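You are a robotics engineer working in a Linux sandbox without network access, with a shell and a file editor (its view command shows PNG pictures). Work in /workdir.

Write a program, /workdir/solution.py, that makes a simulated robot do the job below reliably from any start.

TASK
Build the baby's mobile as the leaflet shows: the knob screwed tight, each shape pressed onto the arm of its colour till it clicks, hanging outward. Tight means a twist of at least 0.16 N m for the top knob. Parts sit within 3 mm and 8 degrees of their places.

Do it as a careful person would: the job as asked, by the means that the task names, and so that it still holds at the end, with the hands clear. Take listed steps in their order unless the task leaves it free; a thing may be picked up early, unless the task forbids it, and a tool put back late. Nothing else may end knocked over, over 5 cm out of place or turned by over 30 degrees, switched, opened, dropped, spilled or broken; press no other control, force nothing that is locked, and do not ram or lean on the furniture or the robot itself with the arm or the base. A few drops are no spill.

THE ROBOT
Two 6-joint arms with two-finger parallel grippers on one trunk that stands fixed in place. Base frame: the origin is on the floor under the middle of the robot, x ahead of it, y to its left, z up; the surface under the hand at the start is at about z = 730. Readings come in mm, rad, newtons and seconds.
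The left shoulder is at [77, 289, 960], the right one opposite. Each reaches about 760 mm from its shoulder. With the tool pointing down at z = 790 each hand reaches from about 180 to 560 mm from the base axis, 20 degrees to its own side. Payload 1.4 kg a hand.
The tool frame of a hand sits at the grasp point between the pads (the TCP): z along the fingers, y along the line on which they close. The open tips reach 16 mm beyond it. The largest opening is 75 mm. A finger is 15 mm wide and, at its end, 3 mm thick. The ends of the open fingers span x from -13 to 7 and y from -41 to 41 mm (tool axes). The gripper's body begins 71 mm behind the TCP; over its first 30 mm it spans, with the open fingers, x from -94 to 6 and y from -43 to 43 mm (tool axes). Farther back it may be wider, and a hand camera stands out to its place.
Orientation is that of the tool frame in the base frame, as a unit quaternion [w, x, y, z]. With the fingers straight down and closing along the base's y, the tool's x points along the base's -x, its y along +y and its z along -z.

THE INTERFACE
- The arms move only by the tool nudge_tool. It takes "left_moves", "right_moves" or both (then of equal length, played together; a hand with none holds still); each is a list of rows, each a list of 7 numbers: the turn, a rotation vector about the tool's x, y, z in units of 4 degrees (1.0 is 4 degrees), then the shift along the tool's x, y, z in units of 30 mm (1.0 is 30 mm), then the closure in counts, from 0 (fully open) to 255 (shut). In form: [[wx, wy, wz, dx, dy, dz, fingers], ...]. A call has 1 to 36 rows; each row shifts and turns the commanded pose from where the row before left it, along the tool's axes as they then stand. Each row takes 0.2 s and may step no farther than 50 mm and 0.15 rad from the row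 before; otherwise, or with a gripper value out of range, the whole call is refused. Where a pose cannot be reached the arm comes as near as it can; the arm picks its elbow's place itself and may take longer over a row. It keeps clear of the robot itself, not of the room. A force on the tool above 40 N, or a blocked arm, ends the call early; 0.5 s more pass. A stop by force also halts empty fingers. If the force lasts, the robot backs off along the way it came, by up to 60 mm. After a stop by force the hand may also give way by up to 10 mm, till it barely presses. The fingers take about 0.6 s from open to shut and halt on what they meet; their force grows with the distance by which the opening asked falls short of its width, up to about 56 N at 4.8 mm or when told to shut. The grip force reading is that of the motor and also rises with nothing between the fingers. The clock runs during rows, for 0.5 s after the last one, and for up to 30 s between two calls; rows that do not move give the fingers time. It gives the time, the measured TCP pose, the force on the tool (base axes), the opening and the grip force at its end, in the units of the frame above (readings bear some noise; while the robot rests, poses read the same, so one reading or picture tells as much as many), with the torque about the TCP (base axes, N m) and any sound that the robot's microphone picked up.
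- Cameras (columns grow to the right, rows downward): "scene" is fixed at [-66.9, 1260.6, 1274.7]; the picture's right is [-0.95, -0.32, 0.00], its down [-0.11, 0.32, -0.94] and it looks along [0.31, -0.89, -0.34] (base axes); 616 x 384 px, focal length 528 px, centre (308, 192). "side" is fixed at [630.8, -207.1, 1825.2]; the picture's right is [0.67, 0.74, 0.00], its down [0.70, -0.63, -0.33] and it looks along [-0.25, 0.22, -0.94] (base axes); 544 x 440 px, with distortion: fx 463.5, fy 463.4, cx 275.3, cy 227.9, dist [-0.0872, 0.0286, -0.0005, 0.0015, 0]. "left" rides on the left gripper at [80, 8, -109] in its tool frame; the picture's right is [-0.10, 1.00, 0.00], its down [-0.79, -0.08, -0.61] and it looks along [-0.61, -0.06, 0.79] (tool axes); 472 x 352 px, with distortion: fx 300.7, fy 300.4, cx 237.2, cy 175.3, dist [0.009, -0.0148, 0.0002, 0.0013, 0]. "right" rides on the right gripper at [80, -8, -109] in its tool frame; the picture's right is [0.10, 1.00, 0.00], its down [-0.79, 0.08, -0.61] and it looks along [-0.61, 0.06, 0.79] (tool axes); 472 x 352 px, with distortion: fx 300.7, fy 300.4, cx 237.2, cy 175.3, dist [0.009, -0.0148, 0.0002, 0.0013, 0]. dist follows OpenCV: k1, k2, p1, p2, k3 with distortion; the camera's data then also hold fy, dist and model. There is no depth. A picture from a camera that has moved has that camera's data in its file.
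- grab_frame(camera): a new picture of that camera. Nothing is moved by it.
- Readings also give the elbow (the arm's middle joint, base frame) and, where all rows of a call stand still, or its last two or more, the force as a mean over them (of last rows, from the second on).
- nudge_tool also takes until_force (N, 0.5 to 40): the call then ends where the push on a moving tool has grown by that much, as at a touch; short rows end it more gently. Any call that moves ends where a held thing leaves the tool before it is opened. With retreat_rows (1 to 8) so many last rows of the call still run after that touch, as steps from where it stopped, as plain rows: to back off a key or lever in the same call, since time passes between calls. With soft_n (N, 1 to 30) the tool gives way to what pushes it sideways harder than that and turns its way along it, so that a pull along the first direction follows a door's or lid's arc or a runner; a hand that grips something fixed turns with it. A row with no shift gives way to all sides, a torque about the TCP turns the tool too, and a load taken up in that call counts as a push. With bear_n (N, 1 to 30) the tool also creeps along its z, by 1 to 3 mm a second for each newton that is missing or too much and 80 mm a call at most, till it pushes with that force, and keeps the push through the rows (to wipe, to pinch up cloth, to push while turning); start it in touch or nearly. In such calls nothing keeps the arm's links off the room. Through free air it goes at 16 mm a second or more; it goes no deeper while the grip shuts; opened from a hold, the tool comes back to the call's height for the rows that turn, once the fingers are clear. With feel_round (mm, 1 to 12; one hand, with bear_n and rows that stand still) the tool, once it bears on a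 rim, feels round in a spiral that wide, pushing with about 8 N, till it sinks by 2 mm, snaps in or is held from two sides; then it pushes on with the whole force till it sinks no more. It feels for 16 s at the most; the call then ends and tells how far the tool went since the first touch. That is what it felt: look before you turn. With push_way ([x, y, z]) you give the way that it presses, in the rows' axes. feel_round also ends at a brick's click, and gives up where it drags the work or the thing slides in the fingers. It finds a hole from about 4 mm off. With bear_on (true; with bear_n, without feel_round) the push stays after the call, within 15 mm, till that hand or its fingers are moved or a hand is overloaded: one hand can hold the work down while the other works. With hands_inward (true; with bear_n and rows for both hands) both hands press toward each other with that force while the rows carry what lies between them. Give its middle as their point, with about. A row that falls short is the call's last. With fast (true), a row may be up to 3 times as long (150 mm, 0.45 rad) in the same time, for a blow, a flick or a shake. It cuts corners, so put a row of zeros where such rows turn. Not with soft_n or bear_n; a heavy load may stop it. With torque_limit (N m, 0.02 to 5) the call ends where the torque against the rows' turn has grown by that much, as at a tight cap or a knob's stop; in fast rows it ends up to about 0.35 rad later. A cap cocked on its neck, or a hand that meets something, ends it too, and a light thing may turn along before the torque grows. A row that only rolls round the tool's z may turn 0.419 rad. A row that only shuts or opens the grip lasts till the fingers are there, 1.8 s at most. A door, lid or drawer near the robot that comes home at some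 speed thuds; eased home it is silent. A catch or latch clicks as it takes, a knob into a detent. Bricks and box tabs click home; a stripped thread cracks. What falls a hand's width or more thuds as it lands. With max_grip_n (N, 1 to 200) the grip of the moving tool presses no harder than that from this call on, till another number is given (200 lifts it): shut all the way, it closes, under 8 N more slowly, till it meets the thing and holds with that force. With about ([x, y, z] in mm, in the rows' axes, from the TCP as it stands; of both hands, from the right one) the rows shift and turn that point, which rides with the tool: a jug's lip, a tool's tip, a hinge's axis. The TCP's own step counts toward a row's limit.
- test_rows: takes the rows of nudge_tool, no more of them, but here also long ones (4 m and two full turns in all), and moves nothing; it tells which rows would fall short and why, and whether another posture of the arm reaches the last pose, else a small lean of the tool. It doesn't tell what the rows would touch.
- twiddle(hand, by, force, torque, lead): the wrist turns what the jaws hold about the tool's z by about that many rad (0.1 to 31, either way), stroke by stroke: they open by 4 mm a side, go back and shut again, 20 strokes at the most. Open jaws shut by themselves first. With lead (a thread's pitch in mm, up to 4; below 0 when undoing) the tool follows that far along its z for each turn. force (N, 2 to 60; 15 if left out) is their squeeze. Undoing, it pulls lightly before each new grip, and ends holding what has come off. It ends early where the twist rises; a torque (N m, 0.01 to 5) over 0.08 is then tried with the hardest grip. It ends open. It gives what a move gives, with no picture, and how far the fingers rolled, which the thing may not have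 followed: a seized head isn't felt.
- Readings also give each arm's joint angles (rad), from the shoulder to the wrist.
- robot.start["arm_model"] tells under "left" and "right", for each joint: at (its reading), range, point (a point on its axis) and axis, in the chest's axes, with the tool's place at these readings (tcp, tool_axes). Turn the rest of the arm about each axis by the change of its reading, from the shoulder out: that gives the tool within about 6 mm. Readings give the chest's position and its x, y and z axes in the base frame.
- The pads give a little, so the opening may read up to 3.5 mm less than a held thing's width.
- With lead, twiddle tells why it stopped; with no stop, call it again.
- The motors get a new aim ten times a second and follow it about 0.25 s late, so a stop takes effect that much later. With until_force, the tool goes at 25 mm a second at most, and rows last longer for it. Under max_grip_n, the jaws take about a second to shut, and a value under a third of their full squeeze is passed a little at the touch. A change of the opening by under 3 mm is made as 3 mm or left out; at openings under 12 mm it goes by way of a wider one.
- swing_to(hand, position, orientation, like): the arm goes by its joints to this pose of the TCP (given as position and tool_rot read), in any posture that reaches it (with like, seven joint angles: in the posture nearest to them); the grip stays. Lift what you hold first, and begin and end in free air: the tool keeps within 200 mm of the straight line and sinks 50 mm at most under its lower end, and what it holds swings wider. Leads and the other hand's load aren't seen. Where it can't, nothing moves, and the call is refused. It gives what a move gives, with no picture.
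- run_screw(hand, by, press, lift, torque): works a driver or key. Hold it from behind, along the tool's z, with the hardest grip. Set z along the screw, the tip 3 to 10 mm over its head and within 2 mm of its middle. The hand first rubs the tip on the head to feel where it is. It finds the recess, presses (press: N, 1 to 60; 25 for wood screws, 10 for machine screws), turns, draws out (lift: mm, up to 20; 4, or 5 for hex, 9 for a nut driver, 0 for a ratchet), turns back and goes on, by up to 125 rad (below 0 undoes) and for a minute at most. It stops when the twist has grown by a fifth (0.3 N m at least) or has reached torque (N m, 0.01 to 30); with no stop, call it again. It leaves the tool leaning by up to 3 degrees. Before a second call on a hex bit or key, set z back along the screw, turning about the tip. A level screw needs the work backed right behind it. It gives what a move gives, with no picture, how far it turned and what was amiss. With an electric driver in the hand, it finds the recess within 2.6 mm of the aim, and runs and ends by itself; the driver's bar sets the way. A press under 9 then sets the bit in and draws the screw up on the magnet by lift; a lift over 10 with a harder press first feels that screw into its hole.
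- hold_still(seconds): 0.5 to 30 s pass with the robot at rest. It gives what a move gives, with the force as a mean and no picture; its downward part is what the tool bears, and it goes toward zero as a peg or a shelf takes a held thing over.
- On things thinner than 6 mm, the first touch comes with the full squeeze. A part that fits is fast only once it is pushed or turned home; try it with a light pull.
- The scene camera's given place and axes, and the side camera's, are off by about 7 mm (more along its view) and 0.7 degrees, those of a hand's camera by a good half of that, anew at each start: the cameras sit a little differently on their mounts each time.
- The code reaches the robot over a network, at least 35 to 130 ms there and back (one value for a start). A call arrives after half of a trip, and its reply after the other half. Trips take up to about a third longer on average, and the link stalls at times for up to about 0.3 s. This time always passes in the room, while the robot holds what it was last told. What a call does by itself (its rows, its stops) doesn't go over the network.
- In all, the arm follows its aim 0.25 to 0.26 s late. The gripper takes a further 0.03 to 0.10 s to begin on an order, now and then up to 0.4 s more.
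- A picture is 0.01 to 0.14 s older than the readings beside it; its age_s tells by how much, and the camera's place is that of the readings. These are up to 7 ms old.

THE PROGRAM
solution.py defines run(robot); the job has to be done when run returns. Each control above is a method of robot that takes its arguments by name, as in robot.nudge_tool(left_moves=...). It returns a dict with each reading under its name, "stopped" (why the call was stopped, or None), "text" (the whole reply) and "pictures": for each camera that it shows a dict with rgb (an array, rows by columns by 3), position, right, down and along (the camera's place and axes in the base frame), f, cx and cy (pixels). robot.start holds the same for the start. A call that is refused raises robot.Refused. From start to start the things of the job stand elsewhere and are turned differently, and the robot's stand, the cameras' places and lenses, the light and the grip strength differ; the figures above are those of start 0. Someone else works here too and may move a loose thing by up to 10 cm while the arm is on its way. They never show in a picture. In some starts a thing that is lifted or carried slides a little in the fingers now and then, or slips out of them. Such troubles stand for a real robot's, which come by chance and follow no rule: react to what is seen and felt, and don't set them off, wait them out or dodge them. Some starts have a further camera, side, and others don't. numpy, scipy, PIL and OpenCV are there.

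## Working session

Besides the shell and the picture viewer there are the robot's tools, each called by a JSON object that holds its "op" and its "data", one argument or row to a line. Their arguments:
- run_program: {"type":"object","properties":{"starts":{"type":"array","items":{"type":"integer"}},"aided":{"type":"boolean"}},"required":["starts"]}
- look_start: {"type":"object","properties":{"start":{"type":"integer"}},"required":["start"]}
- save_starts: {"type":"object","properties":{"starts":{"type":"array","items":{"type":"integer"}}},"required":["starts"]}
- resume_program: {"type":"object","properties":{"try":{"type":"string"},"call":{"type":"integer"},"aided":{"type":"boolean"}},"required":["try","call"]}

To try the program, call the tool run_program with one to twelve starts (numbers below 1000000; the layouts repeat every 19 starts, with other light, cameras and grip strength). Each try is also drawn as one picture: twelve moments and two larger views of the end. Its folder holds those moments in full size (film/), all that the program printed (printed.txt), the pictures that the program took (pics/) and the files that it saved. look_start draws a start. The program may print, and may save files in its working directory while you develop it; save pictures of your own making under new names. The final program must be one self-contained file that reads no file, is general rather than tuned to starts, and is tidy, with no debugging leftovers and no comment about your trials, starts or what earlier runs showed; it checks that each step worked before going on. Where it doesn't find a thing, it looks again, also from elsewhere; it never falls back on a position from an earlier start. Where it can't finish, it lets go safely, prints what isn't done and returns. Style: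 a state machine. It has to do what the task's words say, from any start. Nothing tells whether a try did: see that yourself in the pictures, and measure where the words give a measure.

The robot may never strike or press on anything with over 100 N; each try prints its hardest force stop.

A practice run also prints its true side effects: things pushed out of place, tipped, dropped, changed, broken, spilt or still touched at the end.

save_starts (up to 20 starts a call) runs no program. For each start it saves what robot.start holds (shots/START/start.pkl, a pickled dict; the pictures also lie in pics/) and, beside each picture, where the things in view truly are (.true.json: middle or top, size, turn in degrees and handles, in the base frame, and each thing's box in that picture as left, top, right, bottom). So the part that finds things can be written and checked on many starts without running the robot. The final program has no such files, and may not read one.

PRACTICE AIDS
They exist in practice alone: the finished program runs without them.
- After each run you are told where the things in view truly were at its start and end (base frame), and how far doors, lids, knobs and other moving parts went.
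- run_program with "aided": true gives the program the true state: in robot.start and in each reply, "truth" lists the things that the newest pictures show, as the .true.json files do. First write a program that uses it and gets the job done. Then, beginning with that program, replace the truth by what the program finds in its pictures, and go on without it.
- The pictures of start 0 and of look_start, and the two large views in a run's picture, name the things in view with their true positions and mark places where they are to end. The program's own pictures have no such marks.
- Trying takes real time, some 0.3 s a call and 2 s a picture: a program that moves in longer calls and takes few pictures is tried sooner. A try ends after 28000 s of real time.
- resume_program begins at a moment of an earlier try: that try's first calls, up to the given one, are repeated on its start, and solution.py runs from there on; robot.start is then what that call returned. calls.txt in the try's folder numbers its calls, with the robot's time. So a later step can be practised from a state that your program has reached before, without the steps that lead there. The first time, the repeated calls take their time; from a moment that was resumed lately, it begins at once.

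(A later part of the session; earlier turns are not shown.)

```bash
cd /workdir && cat src/g_move.py src/h_look.py src/i_job.py
```

```text
# ---------------------------------------------------------------------------------------------------------------------
# Moving

# How far each joint trails its command while it moves, and how far it stands off it on average.
LAG = np.array([1.0, 4.0, 2.0, 9.0, 10.0, 12.0]) / 1000
DROOP = np.array([0.0, 0.0, -4.0, 0.0, 0.0, 0.0]) / 1000
STIFFNESS = np.array([300.0, 300.0, 300.0, 24.0, 24.0, 10.0])  # N m for each rad
VIEW_RISE = -17  # degrees by which a camera looks past its target, so that the fingers don't hide it
PARKED = np.array([-0.35, -0.1, 1.65, 1.5, np.pi / 2, 0])


class Setback(Exception):
    """A step has gone wrong, and the state machine has to take stock."""


class Cell:
    """The robot's two hands and what they know of the world."""

    def __init__(self, robot):
        self.robot, self.world = robot, World()
        self.take(robot.start)
        self.hands = {side: Hand(self, side) for side in SIDES}

    def take(self, reply):
        self.reply = reply
        for side in SIDES:
            self.world.read(side, arm_joints(side, self.read_pose(side)), max(0.0, reply[side + "_opening"]))
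        return reply

    def read_pose(self, side):
        w, x, y, z = self.reply[side + "_tool_rot"]
        return frame(self.reply[side + "_position"], Rotation.from_quat([x, y, z, w]).as_matrix())


class Hand:
    def __init__(self, cell, side):
        self.cell, self.world, self.side = cell, cell.world, side
        self.command, self.closure, self.heading, self.droop = cell.read_pose(side), 0, np.zeros(6), DROOP

    @property
    def other(self):
        return self.cell.hands[OTHER[self.side]]

    @property
    def pose(self):
        return self.world.pose(self.side)

    @property
    def joints(self):
        return self.world.joints[self.side]

    @property
    def opening(self):
        return self.world.opening[self.side]

    @property
    def force(self):
        reply = self.cell.reply
        return np.array(reply.get(self.side + "_mean force", reply[self.side + "_force"]), float)

    def play(self, poses, rest=1, **options):
        """Sends the command through these poses, one a row, and lets it rest for some rows."""
        poses = [self.command] + list(poses)
        poses += poses[-1:] * rest
        steps = [between(a, b) for a, b in zip(poses, poses[1:])]
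        rows = [[*(step[3:] / (4 * DEGREE)).round(5).tolist(), *(step[:3] / 30).round(5).tolist(), self.closure]
                for step in steps]
        for first in range(0, len(rows), 36):
            reply = self.cell.take(self.cell.robot.nudge_tool(**{self.side + "_moves": rows[first:first + 36]}, **options))
            if reply["stopped"]:
                self.command = self.cell.read_pose(self.side)
                raise Setback(f"the {self.side} hand was stopped: {reply['stopped']}")
        self.command = poses[-1]
        return reply

    def aim(self, joints, coming_from):
        """The command with which the joints come to rest at these readings."""
        self.heading = np.where(np.abs(joints - coming_from) > LAG / 2, np.sign(joints - coming_from), self.heading)
        return joints + self.droop + 0.8 * LAG * self.heading

    def learn(self, gain=0.5):
        """After a move through free air, notes how far the joints stand off their command."""
        offset = arm_joints(self.side, self.command) - self.joints - 0.8 * LAG * self.heading
        self.droop = self.droop + gain * (offset - self.droop)

    def make_room(self, joints, gap=45):
        """Parks the other hand, if it is empty and this one would come near it at these readings."""
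        if not self.world.children(self.other.side):
            alone, both = (Obstacles(self.world, self.side, other_arm=flag).gaps(joints, self.opening) for flag in (False, True))
            if (both < np.minimum(alone, (0, FAR / 2, gap, gap)) - 0.1).any():
                self.other.travel(PARKED, polite=True)

    def travel(self, joints, margin=14.0, polite=False):
        """Goes to these joint readings by a route that keeps clear of everything; if polite, the other hand stays."""
        if leeway(joints) < -0.03:
            raise Setback(f"out of the {self.side} hand's reach")
        if not polite:
            self.make_room(joints)
        path = Obstacles(self.world, self.side).route(self.joints, joints, self.opening, margin)
        if path is None and not polite and not self.world.children(self.other.side):
            self.other.travel(PARKED, polite=True)
            path = Obstacles(self.world, self.side).route(self.joints, joints, self.opening, margin / 2)
        if path is None:
            raise Setback(f"no way for the {self.side} hand")
        path = [arm_joints(self.side, self.command)] + path[1:-1] + [self.aim(joints, path[-2])]
        pace = 60 if self.world.children(self.side) else 85
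        poses = []
        for start, end in zip(path, path[1:]):
            count = int(max(2, LEVERS @ np.abs(end - start) / pace))
            while True:
                parts = np.linspace(0, 1, count + 1)
                leg = [tool_pose(self.side, start + (end - start) * part) for part in
                       0.5 * parts + 0.25 * (1 - np.cos(np.pi * parts))]
                steps = np.array([between(a, b) for a, b in zip(leg, leg[1:])])
                if norm(steps[:, :3], axis=1).max() < 45 and norm(steps[:, 3:], axis=1).max() < 0.14:
                    break
                count += 1
            poses += leg[1:]
        self.play(poses, rest=2)
        self.learn()

    def glide(self, command, step=12.0, **options):
        """Takes the command straight to another one, by this many mm a row."""
        change = between(self.command, command)
        count = int(max(norm(change[:3]) / step, norm(change[3:]) / (step / 200))) + 1
        return self.play([self.command @ untwist(change * k / count) for k in range(1, count + 1)], **options)

    def line(self, pose, step=12.0, free=True, **options):
        """Goes straight to a true pose; free tells that nothing will be touched there."""
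        joints = self.world.joints_for(self.side, pose)
        if leeway(joints) < -0.03:
            raise Setback(f"out of the {self.side} hand's reach")
        self.glide(tool_pose(self.side, self.aim(joints, self.joints)), step, **options)
        if free:
            self.learn()

    def pushing(self, pose, force, point=(0, 0, 0)):
        """The command with which the tool, held up at this true pose, pushes with a force at a point of its frame."""
        joints = self.world.joints_for(self.side, pose)
        if leeway(joints) < -0.03:
            raise Setback(f"out of the {self.side} hand's reach")
        points, axes, tool = self.world.chain(self.side, joints)
        torques = np.cross(axes, carried(tool, np.asarray(point, float)) - points) @ force / 1000
        return tool_pose(self.side, joints + self.droop + torques / STIFFNESS)

    def settle(self, pose, point=(0, 0, 0), within=0.8, degrees=0.8, tries=6):
        """Corrects the command till a point of the tool frame is where the true pose has it. Gives the error left."""
        point = np.asarray(point, float)
        for attempt in range(tries + 1):
            points, axes, tool = self.world.chain(self.side, self.joints)
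            error = carried(pose, point) - carried(tool, point)
            askew = norm(between(tool, pose)[3:]) > degrees * DEGREE and attempt < tries - 2
            if attempt == tries or (norm(error * (1, 1, 0.6)) < within and not askew):
                return error
            if askew:
                change = self.world.joints_for(self.side, pose) - self.joints
            else:
                levers = np.cross(axes[:3], carried(tool, point) - points[:3])
                change = np.append(np.linalg.solve(levers @ levers.T + 900 * np.eye(3), levers @ error), np.zeros(3))
            heading = np.where(np.abs(change) > LAG / 4, np.sign(change), self.heading)
            change, self.heading = 0.9 * change + 0.7 * LAG * (heading - self.heading), heading
            if np.isnan(change).any():
                raise Setback(f"out of the {self.side} hand's reach")
            self.glide(tool_pose(self.side, arm_joints(self.side, self.command) + change))
            self.learn(0.3)

    def open(self, opening=FULL_OPENING):
        closure = int(np.clip(round(255 * (1 - opening / FULL_OPENING)), 0, 255))
        if closure != self.closure:
            self.closure = closure
            self.play([], rest=2)

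    def grip(self, newtons=200):
        self.closure = 255
        self.play([], rest=5, max_grip_n=newtons)

    def sight(self):
        return Sight(self.world, self.side, self.cell.robot.grab_frame(camera=self.side)["pictures"][self.side])

    def look(self, skip=()):
        sight = self.sight()
        sight.study(skip)
        return sight

    def vantage(self, targets, distances, direction=UP, within=60, avoid=(), through=()):
        """Joint readings from which the camera has a clear view of some points, or None.

        The view comes from near one direction and across those to avoid. The things named in through may be in its way.
        """
        world, targets = self.world, np.atleast_2d(targets)
        ways = RANDOM.normal(size=(40000, 3))
        ways /= norm(ways, axis=1, keepdims=True)
        ways = ways[ways @ unit(direction) > np.cos(within * DEGREE)][:6000]
        rolls = np.cross(ways, RANDOM.normal(size=ways.shape))
        rolls /= norm(rolls, axis=1, keepdims=True)
        lengths = RANDOM.uniform(*distances, len(ways))
        eyes = np.tile(np.eye(4), (len(ways), 1, 1))
        eyes[:, :3] = np.stack([rolls, np.cross(rolls, ways), -ways, targets.mean(0) + ways * lengths[:, None]], 2)
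        tools = eyes @ spin(AHEAD, VIEW_RISE) @ inverse(world.value[self.side, "camera"])
        joints = world.rough_joints(self.side, tools)
        cost = (posture_cost(joints) + np.abs(np.nan_to_num(joints) - self.joints) @ LEVERS / 1500
                + 1.5 * lengths / distances[0] + np.arccos(ways @ unit(direction)) / (within * DEGREE))
        for way in avoid:
            cost += 4 * np.maximum(0, np.abs(ways @ unit(way)) - 0.35)
        obstacles, screens = Obstacles(world, self.side), Obstacles(world, self.side, dict.fromkeys(through))
        order = np.argsort(cost)[:np.isfinite(cost).sum()]
        order = order[obstacles.roomy(tools[order], self.opening)]
        for k in order[:400]:
            lines = np.linspace(targets, eyes[k, :3, 3], 40)[3:-4].reshape(-1, 3)
            if screens.tree.query(lines, distance_upper_bound=8)[0].min() > 7 and screens.off_fixed(lines).min() > 5:
                if obstacles.spare(joints[k], self.opening, np.array([20, 20, 22, 20])) > 0:
                    return world.joints_for(self.side, tools[k])
        return None
# ---------------------------------------------------------------------------------------------------------------------
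# Looking round

# Where the left hand's camera stands and what it looks at; the right hand's views are the mirror image.
OVERVIEW = (250, 300, 1130), (470, 300)
VIEWS = [((300, 200, 1080), (450, 30)), ((390, 230, 1040), (620, 150)), ((380, 380, 1050), (570, 470)),
         ((300, 390, 1060), (330, 430)), ((300, 250, 1060), (320, 210))]


def view_joints(world, side, eye, target):
    """The readings at which a hand's camera stands at the eye and has the target in the middle of its view."""
    eye, target = (np.array(point) * (1, SIDES[side], 1) for point in (eye, (*target, BOARD_Z)))
    along = unit(target - eye)
    right = unit(np.cross(UP, target - SHOULDERS[side]))
    right = unit(right - along * (right @ along))
    camera = frame(eye, np.stack([right, np.cross(along, right), along], 1)) @ spin(AHEAD, -10)
    return np.clip(world.joints_for(side, camera @ inverse(world.value[side, "camera"])), LOWEST + 0.05, HIGHEST - 0.05)


def find_board(world, sights):
    """Puts the board over the felt that the pictures show, with its posts at the end where they fit best."""
    points = np.concatenate([sight.felt() for sight in sights])
    if len(points) < 500:
        return False
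    corners = cv2.boxPoints(cv2.minAreaRect(points[:, :2].astype(np.float32))).astype(float)
    length = max(corners[1] - corners[0], corners[2] - corners[1], key=norm)
    best = 0, None
    for way in (length, -length):
        pose = frame((*corners.mean(0), BOARD_Z), UP * np.arctan2(way[1], way[0]))
        world.add("board", None, pose, spread(30, 0.01, 0.01, 3))
        matches = [sight.compare("board") for sight in sights]
        best = max(best, (sum(match.support * match.length for match in matches if convincing(match)), pose),
                   key=lambda entry: entry[0])
    world.forget("board")
    if best[1] is not None:
        world.add("board", None, best[1], spread(30, 0.01, 0.01, 3))
    return "board" in world
# ---------------------------------------------------------------------------------------------------------------------
# The job

ORDER = ["mast", "foot", *PARTS[2:]]
SIXTHS = [spin(UP, 60 * k) for k in range(6)]
STACK_TOP = MAST_SHOULDER + DISC_HEIGHT + 3 * ARM_HEIGHT
GRIPS = {"foot": 200, "mast": 200, "disc": 200, "arm": 200, "knob": 200, "shape": 200}


def liking(name):
    def costs(side, start, goal, grasps):
        taking, putting = (start @ grasps.tools)[:, 2, 2], (goal @ grasps.tools)[:, 2, 2]
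        if name in ("mast", "foot"):
            return 0.5 * (1 + taking)
        return 1.5 * (2 + taking + putting)
    return costs


class Job:
    def __init__(self, robot):
        self.cell = Cell(robot)
        self.world, self.hands = self.cell.world, self.cell.hands
        self.state, self.part, self.plan, self.done = "survey", None, None, []

    def step(self):
        self.state = getattr(self, self.state)()

    @property
    def hand(self):
        return self.hands[self.plan.side]

    def survey(self):
        world = self.world
        for hand in self.hands.values():
            hand.travel(view_joints(world, hand.side, *OVERVIEW))
        for hand in self.hands.values():
            hand.open(22)
            hand.sight().calibrate_mount()
            hand.open()
        sights = [hand.sight() for hand in self.hands.values()]
        for sight in sights:
            sight.calibrate_mount()
        if not find_board(world, sights):
            raise Setback("no board in sight")
        for sight in sights:
            self.take_in(sight)
        for hand in self.hands.values():
            for view in VIEWS:
                hand.travel(view_joints(world, hand.side, *view))
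                self.take_in(hand.sight())
            hand.travel(PARKED)
        return "choose"

    def take_in(self, sight):
        sight.study()
        sight.note_clutter()
        if "leaflet" not in self.world:
            sight.find_leaflet()

    def choose(self):
        self.part = next((name for name in ORDER if name not in self.done), None)
        return "prepare" if self.part else None

    def seats(self, name):
        """What a part goes onto, its possible poses on that, and from how high it has to be lowered."""
        if name == "mast":
            return "foot", [shift(z=BOSS_TOP - SOCKET_DEPTH) @ turn for turn in SIXTHS], SOCKET_DEPTH + 15
        if name == "disc":
            return "mast", [shift(z=MAST_SHOULDER) @ turn for turn in SIXTHS], STUD_TOP - MAST_SHOULDER + 12
        if name in ARMS:
            level = list(ARMS).index(name)
            height = MAST_SHOULDER + DISC_HEIGHT + level * ARM_HEIGHT
            turns = SIXTHS
            if level:
                below = self.world.value[list(ARMS)[0]]
                turns = [SIXTHS[(round(np.arctan2(below[1, 0], below[0, 0]) / (60 * DEGREE)) + level) % 6]]
            return "mast", [shift(z=height) @ turn for turn in turns], STUD_TOP - height + 12
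        if name == "knob":
            return "mast", [shift(z=STUD_TOP - 4) @ spin(UP, yaw) for yaw in range(0, 360, 30)], 20

    def sites(self):
        """Free places for the foot that both hands reach well, the best first."""
        world = self.world
        obstacles = Obstacles(world, "left", {"foot": None, "mast": None}, other_arm=False)
        spots = np.array([(x, y, BOARD_Z) for x in range(300, 520, 10) for y in range(-150, 151, 10)], float)
        room = cKDTree(obstacles.points[:, :2]).query(spots[:, :2])[0]
        tall = cKDTree(obstacles.points[obstacles.points[:, 2] > 790, :2]).query(spots[:, :2])[0]
        edge = (BOARD_HALF - np.abs(carried(inverse(world.pose("board")), spots)[:, :2])).min(1)
        left, right = (norm((spots - shoulder)[:, :2], axis=1) for shoulder in SHOULDERS.values())
        cost = (3 * np.maximum(0, np.minimum(left, right) - 370) + np.abs(left - 365) + np.abs(right - 450)
                + 0.5 * np.maximum(0, 150 - tall))
        cost[(room < FOOT_RADIUS + 22) | (edge < FOOT_RADIUS - 15)] = np.inf
        return spots[np.argsort(cost)[:np.isfinite(cost).sum()]]

    def prepare(self):
        world, name = self.world, self.part
        start, planner = world.pose(name), Planner(world, name)
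        if name == "foot":
            site = self.sites()[0]
            goals = [frame(site, start[:3, :3]) @ spin(UP, yaw) for yaw in (0, -20, 20)]
            self.plan = planner.transfer(start, goals, LIFT, liking(name))
        else:
            parent, seats, rise = self.seats(name)
            self.plan = planner.transfer(start, [world.pose(parent) @ seat for seat in seats], rise, liking(name))
        log('plan', self.plan.side, self.plan.cost, self.plan.width, self.plan.pinch, 'z at pick', (start @ self.plan.grasp)[:3, 2], 'at goal', (self.plan.goal @ self.plan.grasp)[:3, 2], self.plan.goal[:3, 3])
        return "pick"

    def pick(self):
        world, name, plan, hand = self.world, self.part, self.plan, self.hand
        hand.open(min(FULL_OPENING, plan.width + 2 * FINGER_PLAY + 4))
        hand.travel(world.joints_for(hand.side, world.pose(name) @ plan.grasp @ shift(z=-BACK_OFF)))
        hand.look()
        hand.line(world.pose(name) @ plan.grasp @ shift(z=-22))
        hand.look()
        tool, pinch = world.pose(name) @ plan.grasp, carried(inverse(plan.grasp), plan.pinch)
        log('err', hand.settle(tool @ shift(z=-20), pinch, 1.2, 1.5, 3))
        hand.line(shift(z=1.5) @ tool, 8)
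        log('err', hand.settle(tool, pinch, 1.0, 2.0, 3), hand.force)
        hand.look()
        log('before grip', between(inverse(plan.grasp), world.relative(hand.side, name)))
        hand.grip(GRIPS[kind(name)])
        log('gripped', hand.opening, plan.width, hand.force)
        world.attach(name, hand.side, spread(1.5, 1.5, 2, 2))
        hand.line(shift(z=LIFT) @ hand.pose, 8, free=False)
        hand.learn(1.0)
        hand.look()
        log('lifted', hand.opening, hand.force, 'pinch', carried(world.value[name], plan.pinch), between(inverse(plan.grasp), world.value[name]), hand.droop * 1000)
        return "lay" if name == "foot" else "seat"

    def lay(self):
        world, name, plan, hand = self.world, self.part, self.plan, self.hand
        hand.travel(world.joints_for(hand.side, shift(z=LIFT) @ plan.goal @ inverse(world.value[name])))
        hand.look()
        tool = plan.goal @ inverse(world.value[name])
        hand.line(shift(z=6) @ tool)
        log('err', hand.settle(shift(z=6) @ tool, within=2, degrees=1.5, tries=3), hand.force)
        hand.droop = DROOP
        hand.line(shift(z=-1) @ tool, 4, free=False)
        log('down', hand.pose[:3, 3] - tool[:3, 3], hand.force)
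        hand.open(plan.width + 2 * FINGER_PLAY + 4)
        world.attach(name, None, spread(1.5, 1.5, 1.5, 1.5))
        hand.line(hand.pose @ shift(z=-BACK_OFF))
        hand.look()
        log(errors(world, [name]), world.pose(name)[2])
        self.done.append(name)
        return "choose"

    def observe(self, hand, point, weak=None):
        """Looks at a point with the other hand, across a direction in which its place is least sure."""
        other = hand.other
        other.open()
        toward = unit((SHOULDERS[other.side] - point) * (1, 1, 0))
        joints = other.vantage(point, (170, 380), unit(0.8 * UP + toward), 70, [] if weak is None else [weak], (self.part, self.seats(self.part)[0]))
        log('vantage', joints)
        if joints is not None:
            other.travel(joints, polite=True)
        return other.look()

    def tool_over_seat(self, height):
        world, parent = self.world, self.seats(self.part)[0]
        return world.pose(parent) @ shift(z=height) @ self.seat_pose @ inverse(world.value[self.part])

    def misfit(self):
        return between(self.seat_pose, self.world.relative(self.seats(self.part)[0], self.part)) * (1, 1, 1, 57.3, 57.3, 57.3)

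    def weakest(self):
        """The level direction in which the part's place over its seat is least sure, and the deviation in it."""
        turn = self.world.pose(self.part)[:2, :3]
        values, vectors = np.linalg.eigh(turn @ self.world.doubt(self.seats(self.part)[0], self.part)[:3, :3] @ turn.T)
        return np.append(vectors[:, 1], 0), np.sqrt(values[1])

    def seat(self):
        world, name, plan, hand = self.world, self.part, self.plan, self.hand
        parent, seats, rise = self.seats(name)
        self.seat_pose = min(seats, key=lambda each: norm(between(world.pose(parent) @ each, plan.goal)[3:]))
        hand.travel(world.joints_for(hand.side, self.tool_over_seat(rise + 5)))
        hand.look()
        log('rel', self.misfit(), self.weakest())
        self.observe(hand, carried(world.pose(parent) @ self.seat_pose, UP * rise), self.weakest()[0])
        log('rel', self.misfit(), self.weakest())
        return "insert"

    def align(self, height):
        hand = self.hand
        hand.line(self.tool_over_seat(height), 6)
        for attempt in range(4):
            error = hand.settle(self.tool_over_seat(height), self.world.value[self.part][:3, 3], 0.6, 0.7, 4)
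            hand.look()
            weak, doubt = self.weakest()
            if doubt > 0.45 and attempt == 0:
                self.observe(hand, self.world.pose(self.part)[:3, 3], weak)
            else:
                hand.other.look()
            log('align', error, self.misfit(), self.weakest())
            if norm(self.misfit()[:2]) < 0.7:
                break

    def mouth(self):
        return self.world.value[self.part][:3, 3]

    def push_home(self, entry):
        hand, height, stalls = self.hand, entry + 2, 0
        while height > 0.8 and stalls < 2:
            ahead = 2 if height > entry - 5 else min(8, height)
            hand.glide(hand.pushing(self.tool_over_seat(height - ahead), -4 * UP, self.mouth()), 3)
            reached = self.misfit()[2]
            log('push', self.misfit(), hand.force)
            stalls, height = stalls + 1 if reached > height - 1 else 0, reached
        return height

    def insert(self):
        world, name, hand = self.world, self.part, self.hand
        parent = self.seats(name)[0]
        entry = SOCKET_DEPTH if name == "mast" else SPIGOT_TOP - self.seat_pose[2, 3]
        for attempt in range(5):
            self.align(entry + 3.5)
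            if self.push_home(entry) < 2.5:
                break
        else:
            return None
        hand.line(self.tool_over_seat(self.misfit()[2]), 4, free=False)
        hand.open(self.plan.width + 2 * FINGER_PLAY + 4)
        world.add(name, parent, self.seat_pose, spread(0.2, 2, 0.7, 1.5))
        hand.line(hand.pose @ shift(z=-BACK_OFF))
        hand.look()
        hand.other.look()
        log('seated', self.misfit())
        self.done.append(name)
        return "choose"
```

```bash
cd /workdir && cat dev/wrap.py dev/dbg.py dev/show.py dev/trace.py dev/replay.py dev/r.sh dev/x1.py; ls runs
```

```text
# ======================================================= development wrapper (not part of the final program)
import base64, io, pickle, time, zlib, traceback, enum
np.set_printoptions(precision=2, suppress=True, linewidth=200)
TRUE={'foot':'weighted foot','mast':'mobile mast','disc':'hub disc','knob':'top knob','board':'green project board','leaflet':'baby mobile leaflet'}
TRUE.update({n:n.replace('/',' and ') for n in ARMS});TRUE.update({n:f'{c} hanging {n}' for n,c in SHAPES.items()})
class _P(pickle.Pickler):
    def persistent_id(self,o):
        if isinstance(o,type) and globals().get(o.__name__) is o: return ('cls',o.__name__)
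        if isinstance(o,enum.Enum): return ('enum',type(o).__name__,o.name)
        if isinstance(o,Dev): return ('robot',)
        return None
class _U(pickle.Unpickler):
    def persistent_load(self,p):
        return globals()[p[1]] if p[0]=='cls' else globals()[p[1]][p[2]] if p[0]=='enum' else globals().get('DEV')
def dumps(o):
    f=io.BytesIO();_P(f,4).dump(o);return zlib.compress(f.getvalue(),1)
def loads(b): return _U(io.BytesIO(zlib.decompress(b))).load()
def mstr(m): return 'None' if m is None else 's%.2f f%.2f c%.2f x%.0f L%.0f sh%.2f'%m[3:9]
class Dev:
    def __init__(self,robot,n=0):
        self.r,self.n,self.start,self.Refused=robot,n,robot.start,robot.Refused
        self.lines=[];self.pics=open('pics.pkl','wb');self.calls=[];self.truth={};self.t0=time.time();self.clock=0;self.job=None
    def __getattr__(self,name):
        f=getattr(self.r,name)
        def call(**kw):
            self.n+=1
            try: o=f(**kw)
            except self.Refused as e:
                log('REFUSED',name,e);raise
            self.clock=o.get('clock',self.clock)
            for t in o.get('truth') or []: self.truth[t['name']]=t
            self.calls.append((self.n,name,kw,{k:v for k,v in o.items() if k!='pictures'}))
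            extra=[l for l in o.get('text','').split('\n') if not l.startswith(('left','right','clock','chest','truth'))]
            if name!='grab_frame' and any(extra): log('  ',name,' | '.join(extra)[:400])
            return o
        return call
def log(*a):
    DEV.lines.append(f'[{DEV.n} {DEV.clock:.0f}s] '+' '.join(str(x) for x in a))
def say(*a):
    log(*a);_print(DEV.lines[-1])
_print=print
def errors(w,names=None):
    T=DEV.truth
    if TRUE['board'] not in T or 'board' not in w: return ''
    B=T[TRUE['board']];G=frame((*B['centre'][:2],739),UP*B['yaw']*DEGREE)@inverse(w.pose('board'))
    return '; '.join(f"{n} {(carried(G@w.pose(n),MODELS[n].middle)-T[TRUE[n]]['centre']).round().astype(int)}" for n in names or w.things() if n in w and TRUE[n] in T and n!='board')
_sight_init=Sight.__init__
def _init(self,world,side,shot):
    self.number=DEV.n
    pickle.dump((DEV.n,side,dumps(world),{k:v for k,v in shot.items() if k!='rgb'},cv2.imencode('.png',np.asarray(shot['rgb']))[1],dict(DEV.truth)),DEV.pics);DEV.pics.flush()
    _sight_init(self,world,side,shot)
_study=Sight.study
def _st(self,*a,**k):
    had=set(self.world.things());t=time.process_time();_study(self,*a,**k);now=set(self.world.things())
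    log(f'look#{self.number}',self.side,'%.1fs'%(time.process_time()-t),' '.join(f"{n.split('/')[0]}:{m.support:.2f}/{m.surprise:.0f}" for n,m in self.matches.items()),
        *[f'| MISS {n} {mstr(m)}' for n,m in self.missed.items()],*[f'| FOUND {n}' for n in now-had],*[f'| FORGOT {n}' for n in had-now])
def run(robot):
    global DEV
    Sight.__init__=_init;Sight.study=_st
    DEV=Dev(robot,RESUME[0] if RESUME else 0);cks={}
    try:
        if RESUME:
            job=loads(base64.b64decode(RESUME[1]));job.cell.take(robot.start)
        else: job=Job(DEV)
        DEV.job=job
        if 'experiment' in globals() and RESUME and not EXP_AT: experiment(job)
        else:
          while job.state is not None:
            if EXP_AT and EXP_AT(job):
                if 'experiment' in globals(): experiment(job)
                break
            log('==',job.state,getattr(job,'part',''),'real %.0f'%(time.time()-DEV.t0))
            job.step();cks[DEV.n]=dumps(job)
        cks[DEV.n]=dumps(job)
        log(errors(job.world))
    except Exception as e:
        say(traceback.format_exc()[-900:])
        try: cks[DEV.n]=dumps(job)
        except Exception: pass
    finally:
        _print('calls',DEV.n,'clock %.0f'%DEV.clock,'real %.0f'%(time.time()-DEV.t0),'cpu %.0f'%time.process_time())
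        open('log.txt','w').write('\n'.join(DEV.lines)+'\n');pickle.dump(cks,open('cks.pkl','wb'));pickle.dump(DEV.calls,open('calls.pkl','wb'));DEV.pics.close()
RESUME=None
EXP_AT=None
import sys,glob
sys.path.insert(0,'/workdir')
from mont import mont
class _D: n=0;clock=0;lines=[];truth={}
DEV=_D()
def log(*a): print(*a)
def overlay(s,scale=2,names=None,crop=None,dots=True):
    im=cv2.resize((255*s.picture.rgb[:LAST_ROW+20,:,::-1]**.8).astype(np.uint8),None,fx=scale,fy=scale,interpolation=cv2.INTER_CUBIC)
    for n in (names or s.world.things()) if dots else []:
        if n not in s.world: continue
        T=s.world.relative(s.camera,n);o=s.picture.outline(MODELS[n],T,s.screens(n,T))
        if len(o.points)==0: continue
        for u,k in zip(s.picture.pixels(carried(T,o.points)),o.outer):
            cv2.circle(im,tuple(np.round((u+.5)*scale-.5).astype(int).tolist()),1 if scale>2.5 else 0,((255,0,255) if k else (255,255,0)) if n in s.matches else (0,0,255),-1)
    if crop: im=im[int(crop[1]*scale):int(crop[3]*scale),int(crop[0]*scale):int(crop[2]*scale)]
    return im
PAL=np.array([(0,0,0),(0,90,0),(110,170,210),(255,255,255),(180,160,255),(0,0,255),(0,130,255),(0,255,255),(170,200,0),(255,80,0),(200,0,150),(128,128,128)],np.uint8)
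def middle_of(w,n): return carried(w.pose(n),MODELS[n].middle)
def rundir(r): return sorted(glob.glob(f'/workdir/runs/{r}*'))[0]
def pics_of(r):
    f=open(rundir(r)+'/pics.pkl','rb');out={}
    while True:
        try: e=pickle.load(f)
        except EOFError: return out
        out[e[0]]=e
def sight_of(e,world=None):
    w=loads(e[2])
    if world is not None:
        for s in SIDES: world.read(s,w.joints[s],w.opening[s])
        w=world
    DEV.truth=e[5]
    return Sight(w,e[1],dict(e[3],rgb=cv2.imdecode(e[4],1)))
def job_of(r,n):
    c=pickle.load(open(rundir(r)+'/cks.pkl','rb'));return loads(c[max(k for k in c if k<=n)])
# show.py RUN cols scale "n1,n2" [crop] [raw|lab] : pictures with the outlines after study
P=pics_of(sys.argv[1]);cols=int(sys.argv[2]);sc=float(sys.argv[3]);ns=list(P) if sys.argv[4]=='all' else [int(x) for x in sys.argv[4].split(',')]
crop=eval(sys.argv[5]) if len(sys.argv)>5 else None;mode=sys.argv[6] if len(sys.argv)>6 else ''
ims=[]
for n in ns:
    s=sight_of(P[min(k for k in P if k>=n)])
    if 'board' in s.world and mode!='raw' and mode!='pre': s.study()
    c=crop
    if isinstance(crop,tuple) and isinstance(crop[0],str):
        u=s.picture.pixels(carried(s.world.relative(s.camera,crop[0]),np.array(crop[2] if len(crop)>2 else MODELS[crop[0]].middle,float)));u=np.clip(u,crop[1],np.array([472,282])-crop[1]).round();c=(*(u-crop[1]),*(u+crop[1]))
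    im=overlay(s,sc,crop=c,dots=mode!='raw');cv2.putText(im,f'{n} {s.side}',(4,14),0,.5,(255,255,255),1);ims.append(im)
    if mode=='lab': ims.append(cv2.resize(PAL[s.picture.labels[:282]],None,fx=sc,fy=sc,interpolation=0))
    if mode=='both': ims.append(overlay(s,sc,crop=c,dots=False))
mont(ims,'v/a.png',cols)
# trace.py RUN from to names
P=pics_of(sys.argv[1]);names=[n for n in list(MODELS) if any(n.startswith(a) for a in sys.argv[4].split(','))]
for k in P:
    if int(sys.argv[2])<=k<=int(sys.argv[3]):
        s=sight_of(P[k])
        if 'board' not in s.world: continue
        a=errors(s.world,names);s.study()
        print(k,s.side,a,'->',errors(s.world,names),[(DEV.truth[TRUE[n]]['centre'],DEV.truth[TRUE[n]]['yaw'],DEV.truth[TRUE[n]]['tilt']) for n in names if TRUE[n] in DEV.truth],[mstr(s.matches.get(n)) for n in names])
# replay.py RUN upto [names]: runs the survey's pictures through the present code
P=pics_of(sys.argv[1]);w=World();first=[]
_un=Sight.unslip
def un(self,n,m):
    b=_un(self,n,m)
    if b is not m: print('  slip',n,between(m.pose,b.pose),mstr(m),mstr(b))
    return b
Sight.unslip=un
for i,k in enumerate(P):
    if k>int(sys.argv[2]): break
    s=sight_of(P[k],w)
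    if i<4: s.calibrate_mount()
    if i<2: continue
    if i<4:
        first.append(s)
        if i<3: continue
        find_board(w,first)
    for s in first if i==3 else [s]:
        had=set(w.things());s.study();s.note_clutter()
        if 'leaflet' not in w: s.find_leaflet()
        if len(sys.argv)>3: print(k,s.side,errors(w,[n for n in s.matches if n in PARTS and any(n.startswith(a) for a in sys.argv[3].split(','))]),[(n,mstr(m)) for n,m in {**s.matches,**s.missed}.items() if any(n.startswith(a) for a in sys.argv[3].split(','))])
print(errors(w),'| unknown',[n for n in MODELS if n not in w],np.array([c[0] for c in w.clutter]).round())
for side in SIDES: print(side,twist(w.value[side,'base'])*[1,1,1,57,57,57],w.value[side,'offset']*57,w.value[side,'sag']*57)
#!/bin/bash
# r.sh script args : run dev script on top of the sources
cd /workdir; f=$1; shift; t=/tmp/t_$(basename $f)_$$.py; cat src/[a-z]_*.py dev/wrap.py dev/dbg.py $f > $t; OMP_NUM_THREADS=1 OPENBLAS_NUM_THREADS=1 python3 $t "$@"
EXP_AT=lambda j:j.part=='pink/teal arm'
002_start13
003_start13
004_start13
004_start18
004_start3
005_start3
006_start3
007_start13
008_start0
008_start3
008_start7
009_start0
010_start0
011_start0
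012_start0
013_start0
014_start0
```

```bash
cd /workdir && ls runs/014_start0 runs/014_start0/film | head -50; cut -c1-220 runs/014_start0/log.txt | grep -v 'look#' | head -120; python3 tr.py 0
```

```text
runs/014_start0:
calls.pkl
calls.txt
cks.pkl
film
film.png
log.txt
pics
pics.pkl
printed.txt
solution.py

runs/014_start0/film:
00_139s.png
01_150s.png
02_158s.png
03_170s.png
04_180s.png
05_190s.png
06_200s.png
07_213s.png
08_225s.png
09_238s.png
10_251s.png
11_264s.png
[103 0s] == choose mast real 0
[103 0s] == prepare disc real 0
[103 0s] plan left 1.0998150215555222 52.0 [0.  0.  5.5] z at pick [ 0.32 -0.1  -0.94] at goal [ 0.26 -0.22 -0.94] [425.49  29.05 912.9 ]
[103 0s] == pick disc real 1
[110 154s] err [-0.09  0.04 -0.38]
[112 156s] err [-0.32 -0.67 -0.72] [-6.7  0.5  1.8]
[113 156s] before grip [-0.08 -0.21 -1.   -0.   -0.   -0.01]
[114 158s] gripped 51.1 52.0 [-3.85  0.12  2.21]
[116 160s] lifted 51.1 [ 0.7 -0.1 -2.9] pinch [ 3.57  0.02 12.9 ] [-0.22  0.42 -0.57  0.01  0.01  0.  ] [ 0.19 -9.53  9.52 -5.49 -4.05 -1.43]
[116 160s] == seat disc real 20
[119 170s] rel [-1.67 -0.46 70.   -0.11 -0.32 -0.15] (array([-0.7 ,  0.72,  0.  ]), np.float64(0.6017515519063278))
[119 170s] vantage [ 0.48 -0.12  2.09  0.11  1.02 -0.19]
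[121 175s] rel [-1.35 -0.5  69.67 -0.3  -0.7  -0.15] (array([-0.31,  0.95,  0.  ]), np.float64(0.20253720309196144))
[121 175s] == insert disc real 41
[125 178s] align [-0.39  0.12 -0.15] [-0.89 -0.79 39.13 -0.12 -0.04 -0.03] (array([-0.62,  0.79,  0.  ]), np.float64(0.13994009291543727))
[129 181s] align [ 0.14 -0.07  0.25] [ 0.15  0.09 38.85 -0.14  0.04  0.23] (array([-0.63,  0.78,  0.  ]), np.float64(0.12413917633362054))
[130 182s] push [-1.92  1.82 34.53  0.41  0.33  0.16] [-2.8  3.  -0.2]
[131 184s] push [-3.24  3.99 30.81  0.86  0.71  0.18] [0.1 0.2 1.4]
[132 185s] push [-2.54  4.13 19.48  1.02  0.74  0.19] [ 2.1 -1.2  1.3]
[133 187s] push [-2.33  3.86  9.33  0.95  0.66  0.2 ] [ 1.4 -1.1  2.4]
[134 188s] push [-0.74  0.86 -0.61  0.26  0.17  0.14] [ 4.3 -3.7  5.3]
[139 192s] seated [-0.01 -0.01  0.17  0.86  0.33  0.14]
[139 192s] == choose disc real 67
[139 192s] == prepare yellow/blue arm real 67
[139 192s] plan left 1.2851297082537543 17.8 [34.  0.  6.] z at pick [-0.    0.17 -0.98] at goal [ 0.13 -0.11 -0.98] [425.65  28.74 918.9 ]
[139 192s] == pick yellow/blue arm real 67
[145 203s] err [-0.8   0.35 -0.39]
[147 205s] err [-0.72  0.43 -0.78] [-0.6  0.1  3. ]
[148 205s] before grip [ 0.14 -0.77 -0.82  0.    0.   -0.  ]
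[149 207s] gripped 16.6 17.8 [ 0.58 -0.5   3.79]
[151 209s] lifted 16.6 [-0.6  1.  -2.3] pinch [ 1.12  0.09 12.56] [ 0.61 -0.19 -0.23  0.01 -0.    0.  ] [-2.05 -3.97  3.11 -2.68 -1.09  3.26]
[151 209s] == seat yellow/blue arm real 83
[154 220s] rel [ 0.31  0.62 58.4   0.19 -0.22  0.06] (array([-0.75,  0.66,  0.  ]), np.float64(0.34628830072815037))
[154 220s] vantage [ 0.31  0.15  2.18 -0.17  0.76  1.6 ]
[156 226s] rel [ 0.    0.71 58.78  0.76 -0.23 -0.03] (array([-0.71, -0.7 ,  0.  ]), np.float64(0.17572523782761365))
[156 226s] == insert yellow/blue arm real 103
[160 229s] align [-0.31  0.   -0.08] [-1.98  1.74 35.85  1.98 -0.34  1.08] (array([0.67, 0.75, 0.  ]), np.float64(1.066147375474459))
[165 232s] align [ 0.08 -0.09  0.22] [ 0.34  1.28 28.18 -0.38 -1.07  0.62] (array([0.66, 0.75, 0.  ]), np.float64(1.1087913632085635))
[169 235s] align [ 0.29 -0.04  0.41] [ 0.36 -0.85 29.51 -0.41  0.77 -1.4 ] (array([-0.76, -0.65,  0.  ]), np.float64(0.13093356416317137))
[175 239s] align [-0.8  -0.12  0.67] [ 0.64 -2.96 31.51  0.64  0.5  -0.28] (array([-1.,  0.,  0.]), np.float64(0.1275894277563308))
[176 242s] push [-0.91  0.16 29.08  0.25  0.48 -0.36] [ 2.3 -0.9  8.3]
[177 242s] push [-0.98  0.23 28.88  0.25  0.48 -0.36] [0.2 0.6 8. ]
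[183 246s] align [ 0.17  0.07 -0.11] [ 0.1  -1.5  31.76  0.14  0.02  0.41] (array([-0.81, -0.58,  0.  ]), np.float64(0.11511975721535024))
[187 249s] align [ 0.1   0.46 -0.25] [-0.05  0.13 31.61  0.04  0.06  0.32] (array([0.67, 0.74, 0.  ]), np.float64(0.10633278252768))
[188 251s] push [ 0.03  0.23 26.29  0.11 -0.16  0.2 ] [3.1 0.  2.1]
[189 252s] push [-0.44  0.61 22.13  0.06 -0.06  0.19] [ 3.1 -2.6  3.4]
[190 254s] push [-0.94  0.91 13.24  0.08  0.19  0.17] [ 3.2 -2.   7.2]
[191 255s] push [-1.62  0.71  5.71  0.07  0.54  0.26] [ 2.3 -1.8  7.8]
[192 256s] push [-2.43  1.19  1.74  0.19  0.84  0.2 ] [ 1.2 -0.7  5.3]
[193 257s] push [-2.51  1.13  1.64  0.19  0.84  0.2 ] [-0.1  0.9  5.1]
[194 258s] push [-2.43  1.19  1.64  0.19  0.84  0.2 ] [-0.78  0.77  5.12]
[199 264s] seated [-0.04 -0.14  0.36  0.59 -0.14  0.37]
[199 264s] == choose yellow/blue arm real 165
[199 264s] foot [0 0 1]; mast [ 0 -1  0]; disc [0 0 0]; knob [ 1 -1  1]; yellow/blue arm [ 0 -1  1]; pink/teal arm [2 1 1]; orange/purple arm [2 1 1]; cloud [-2 -1  0]; fish [-2  0  0]; moon [-3  0  0]; star [ 0 -1  0]; 
start 0 | greboar 421,70,782 y-92 t0; hubdisc 568,287,743 y164 t0; mobmast 321,73,749 y115 t90; oraarm 414,360,748 y88 t0; pinarm 354,442,748 y92 t0; topknob 543,172,751 y-19 t0; weifoot 526,-32,760 y119 t0; yelarm 479,359,748 y-92 t0; bluclou 370,-313,799 y-2 t5; orasun 285,-321,745 y-6 t73; pinhear 280,-216,744 y178 t71; purmoon 419,-409,752 y-92 t98; teafish 500,-318,800 y-2 t5; yelstar 555,-188,745 y-141 t73
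```

View /workdir/start0/pics/000_scene.png

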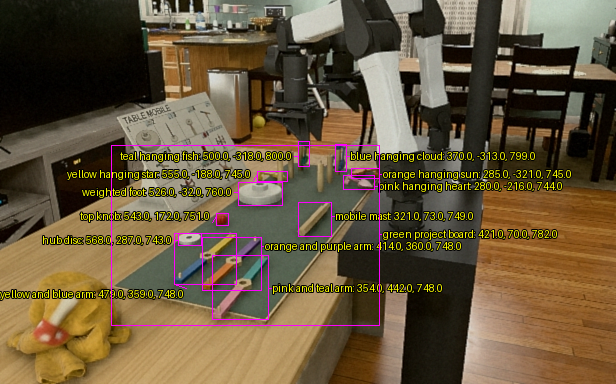

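View /workdir/runs/014_start0/film.png

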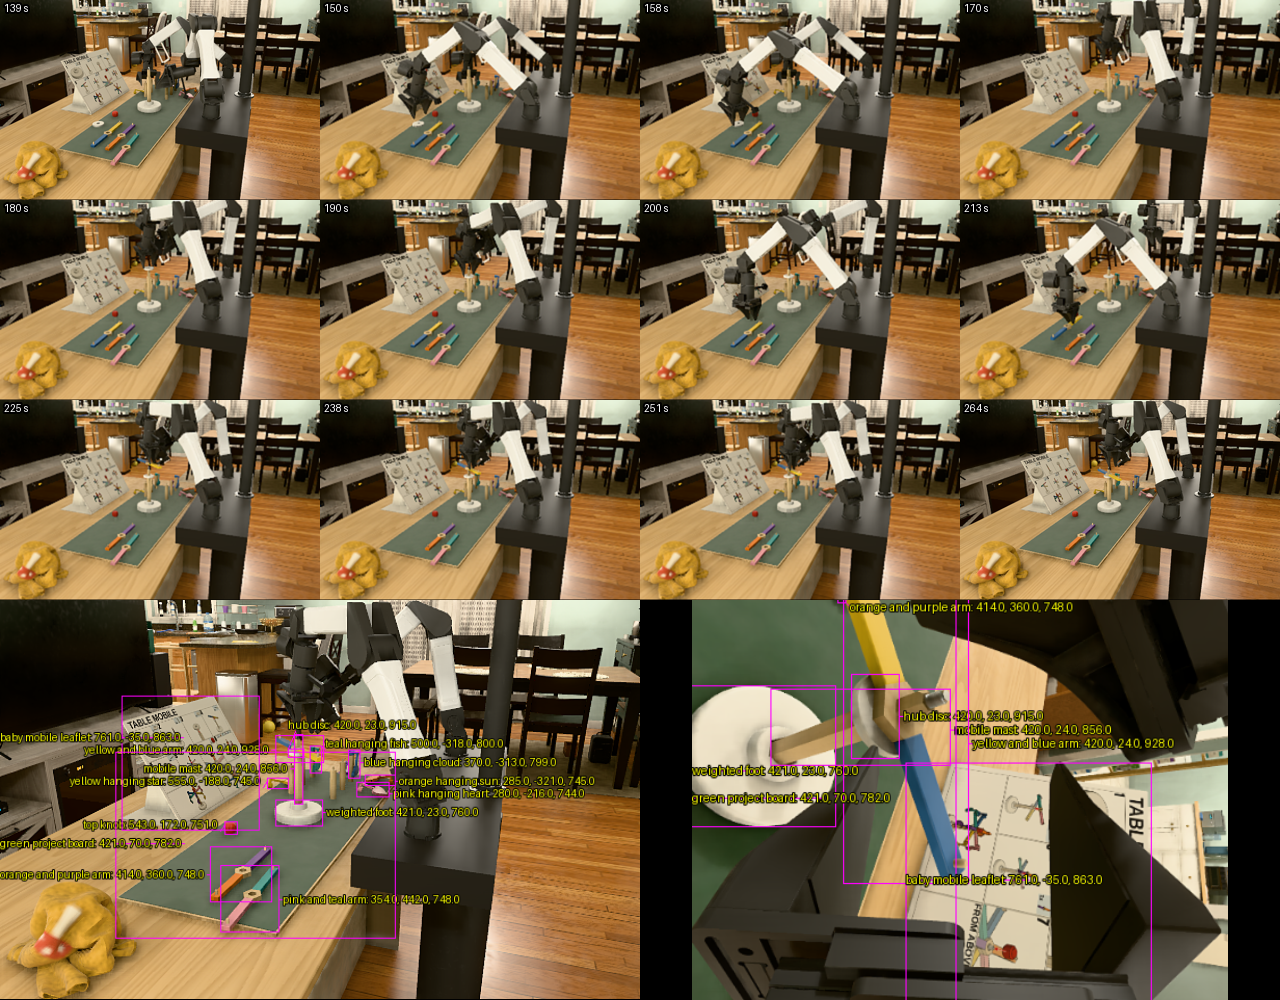

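```bash
cd /workdir && ls v pics | head -60; cat runs/014_start0/printed.txt | tail -20; cat shots/0/pics/*scene*.true.json 2>/dev/null | head -c 1500
```

```text
pics:

v:
a.png
b.png
calls 199 clock 264 real 165 cpu 12
{"time_s": 0.0, "things": [{"name": "weighted foot", "centre": [526.0, -32.0, 760.0], "size": [124.0, 124.0, 42.0], "yaw": 119.0, "tilt": 0, "foot_top_z": [739.0, 781.0], "box": [238, 182, 282, 205]}, {"name": "mobile mast", "centre": [321.0, 73.0, 749.0], "size": [20.0, 23.0, 210.0], "yaw": 115.0, "tilt": 90, "foot_top_z": [739.0, 759.0], "box": [298, 202, 331, 236]}, {"name": "hub disc", "centre": [568.0, 287.0, 743.0], "size": [52.0, 52.0, 8.0], "yaw": 164.0, "tilt": 0, "foot_top_z": [739.0, 747.0], "box": [178, 233, 201, 245]}, {"name": "yellow and blue arm", "centre": [479.0, 359.0, 748.0], "size": [230.0, 37.0, 19.0], "yaw": -92.0, "tilt": 0, "foot_top_z": [739.0, 758.0], "box": [174, 233, 236, 284]}, {"name": "pink and teal arm", "centre": [354.0, 442.0, 748.0], "size": [230.0, 37.0, 19.0], "yaw": 92.0, "tilt": 0, "foot_top_z": [739.0, 758.0], "box": [212, 255, 268, 319]}, {"name": "orange and purple arm", "centre": [414.0, 360.0, 748.0], "size": [230.0, 37.0, 19.0], "yaw": 88.0, "tilt": 0, "foot_top_z": [739.0, 758.0], "box": [202, 237, 261, 290]}, {"name": "top knob", "centre": [543.0, 172.0, 751.0], "size": [30.0, 30.0, 25.0], "yaw": -19.0, "tilt": 0, "foot_top_z": [739.0, 764.0], "box": [216, 213, 228, 225]}, {"name": "yellow hanging star", "centre": [555.0, -188.0, 745.0], "size": [32.0, 53.0, 90.0], "yaw": -141.0, "tilt": 73, "foot_top_z": [716.0, 773.0], "box": [257, 171, 287, 181]}, {"name": "blue hanging cloud", "centre": [370.0, -313.0, 799.0], "size": [32.0,
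```

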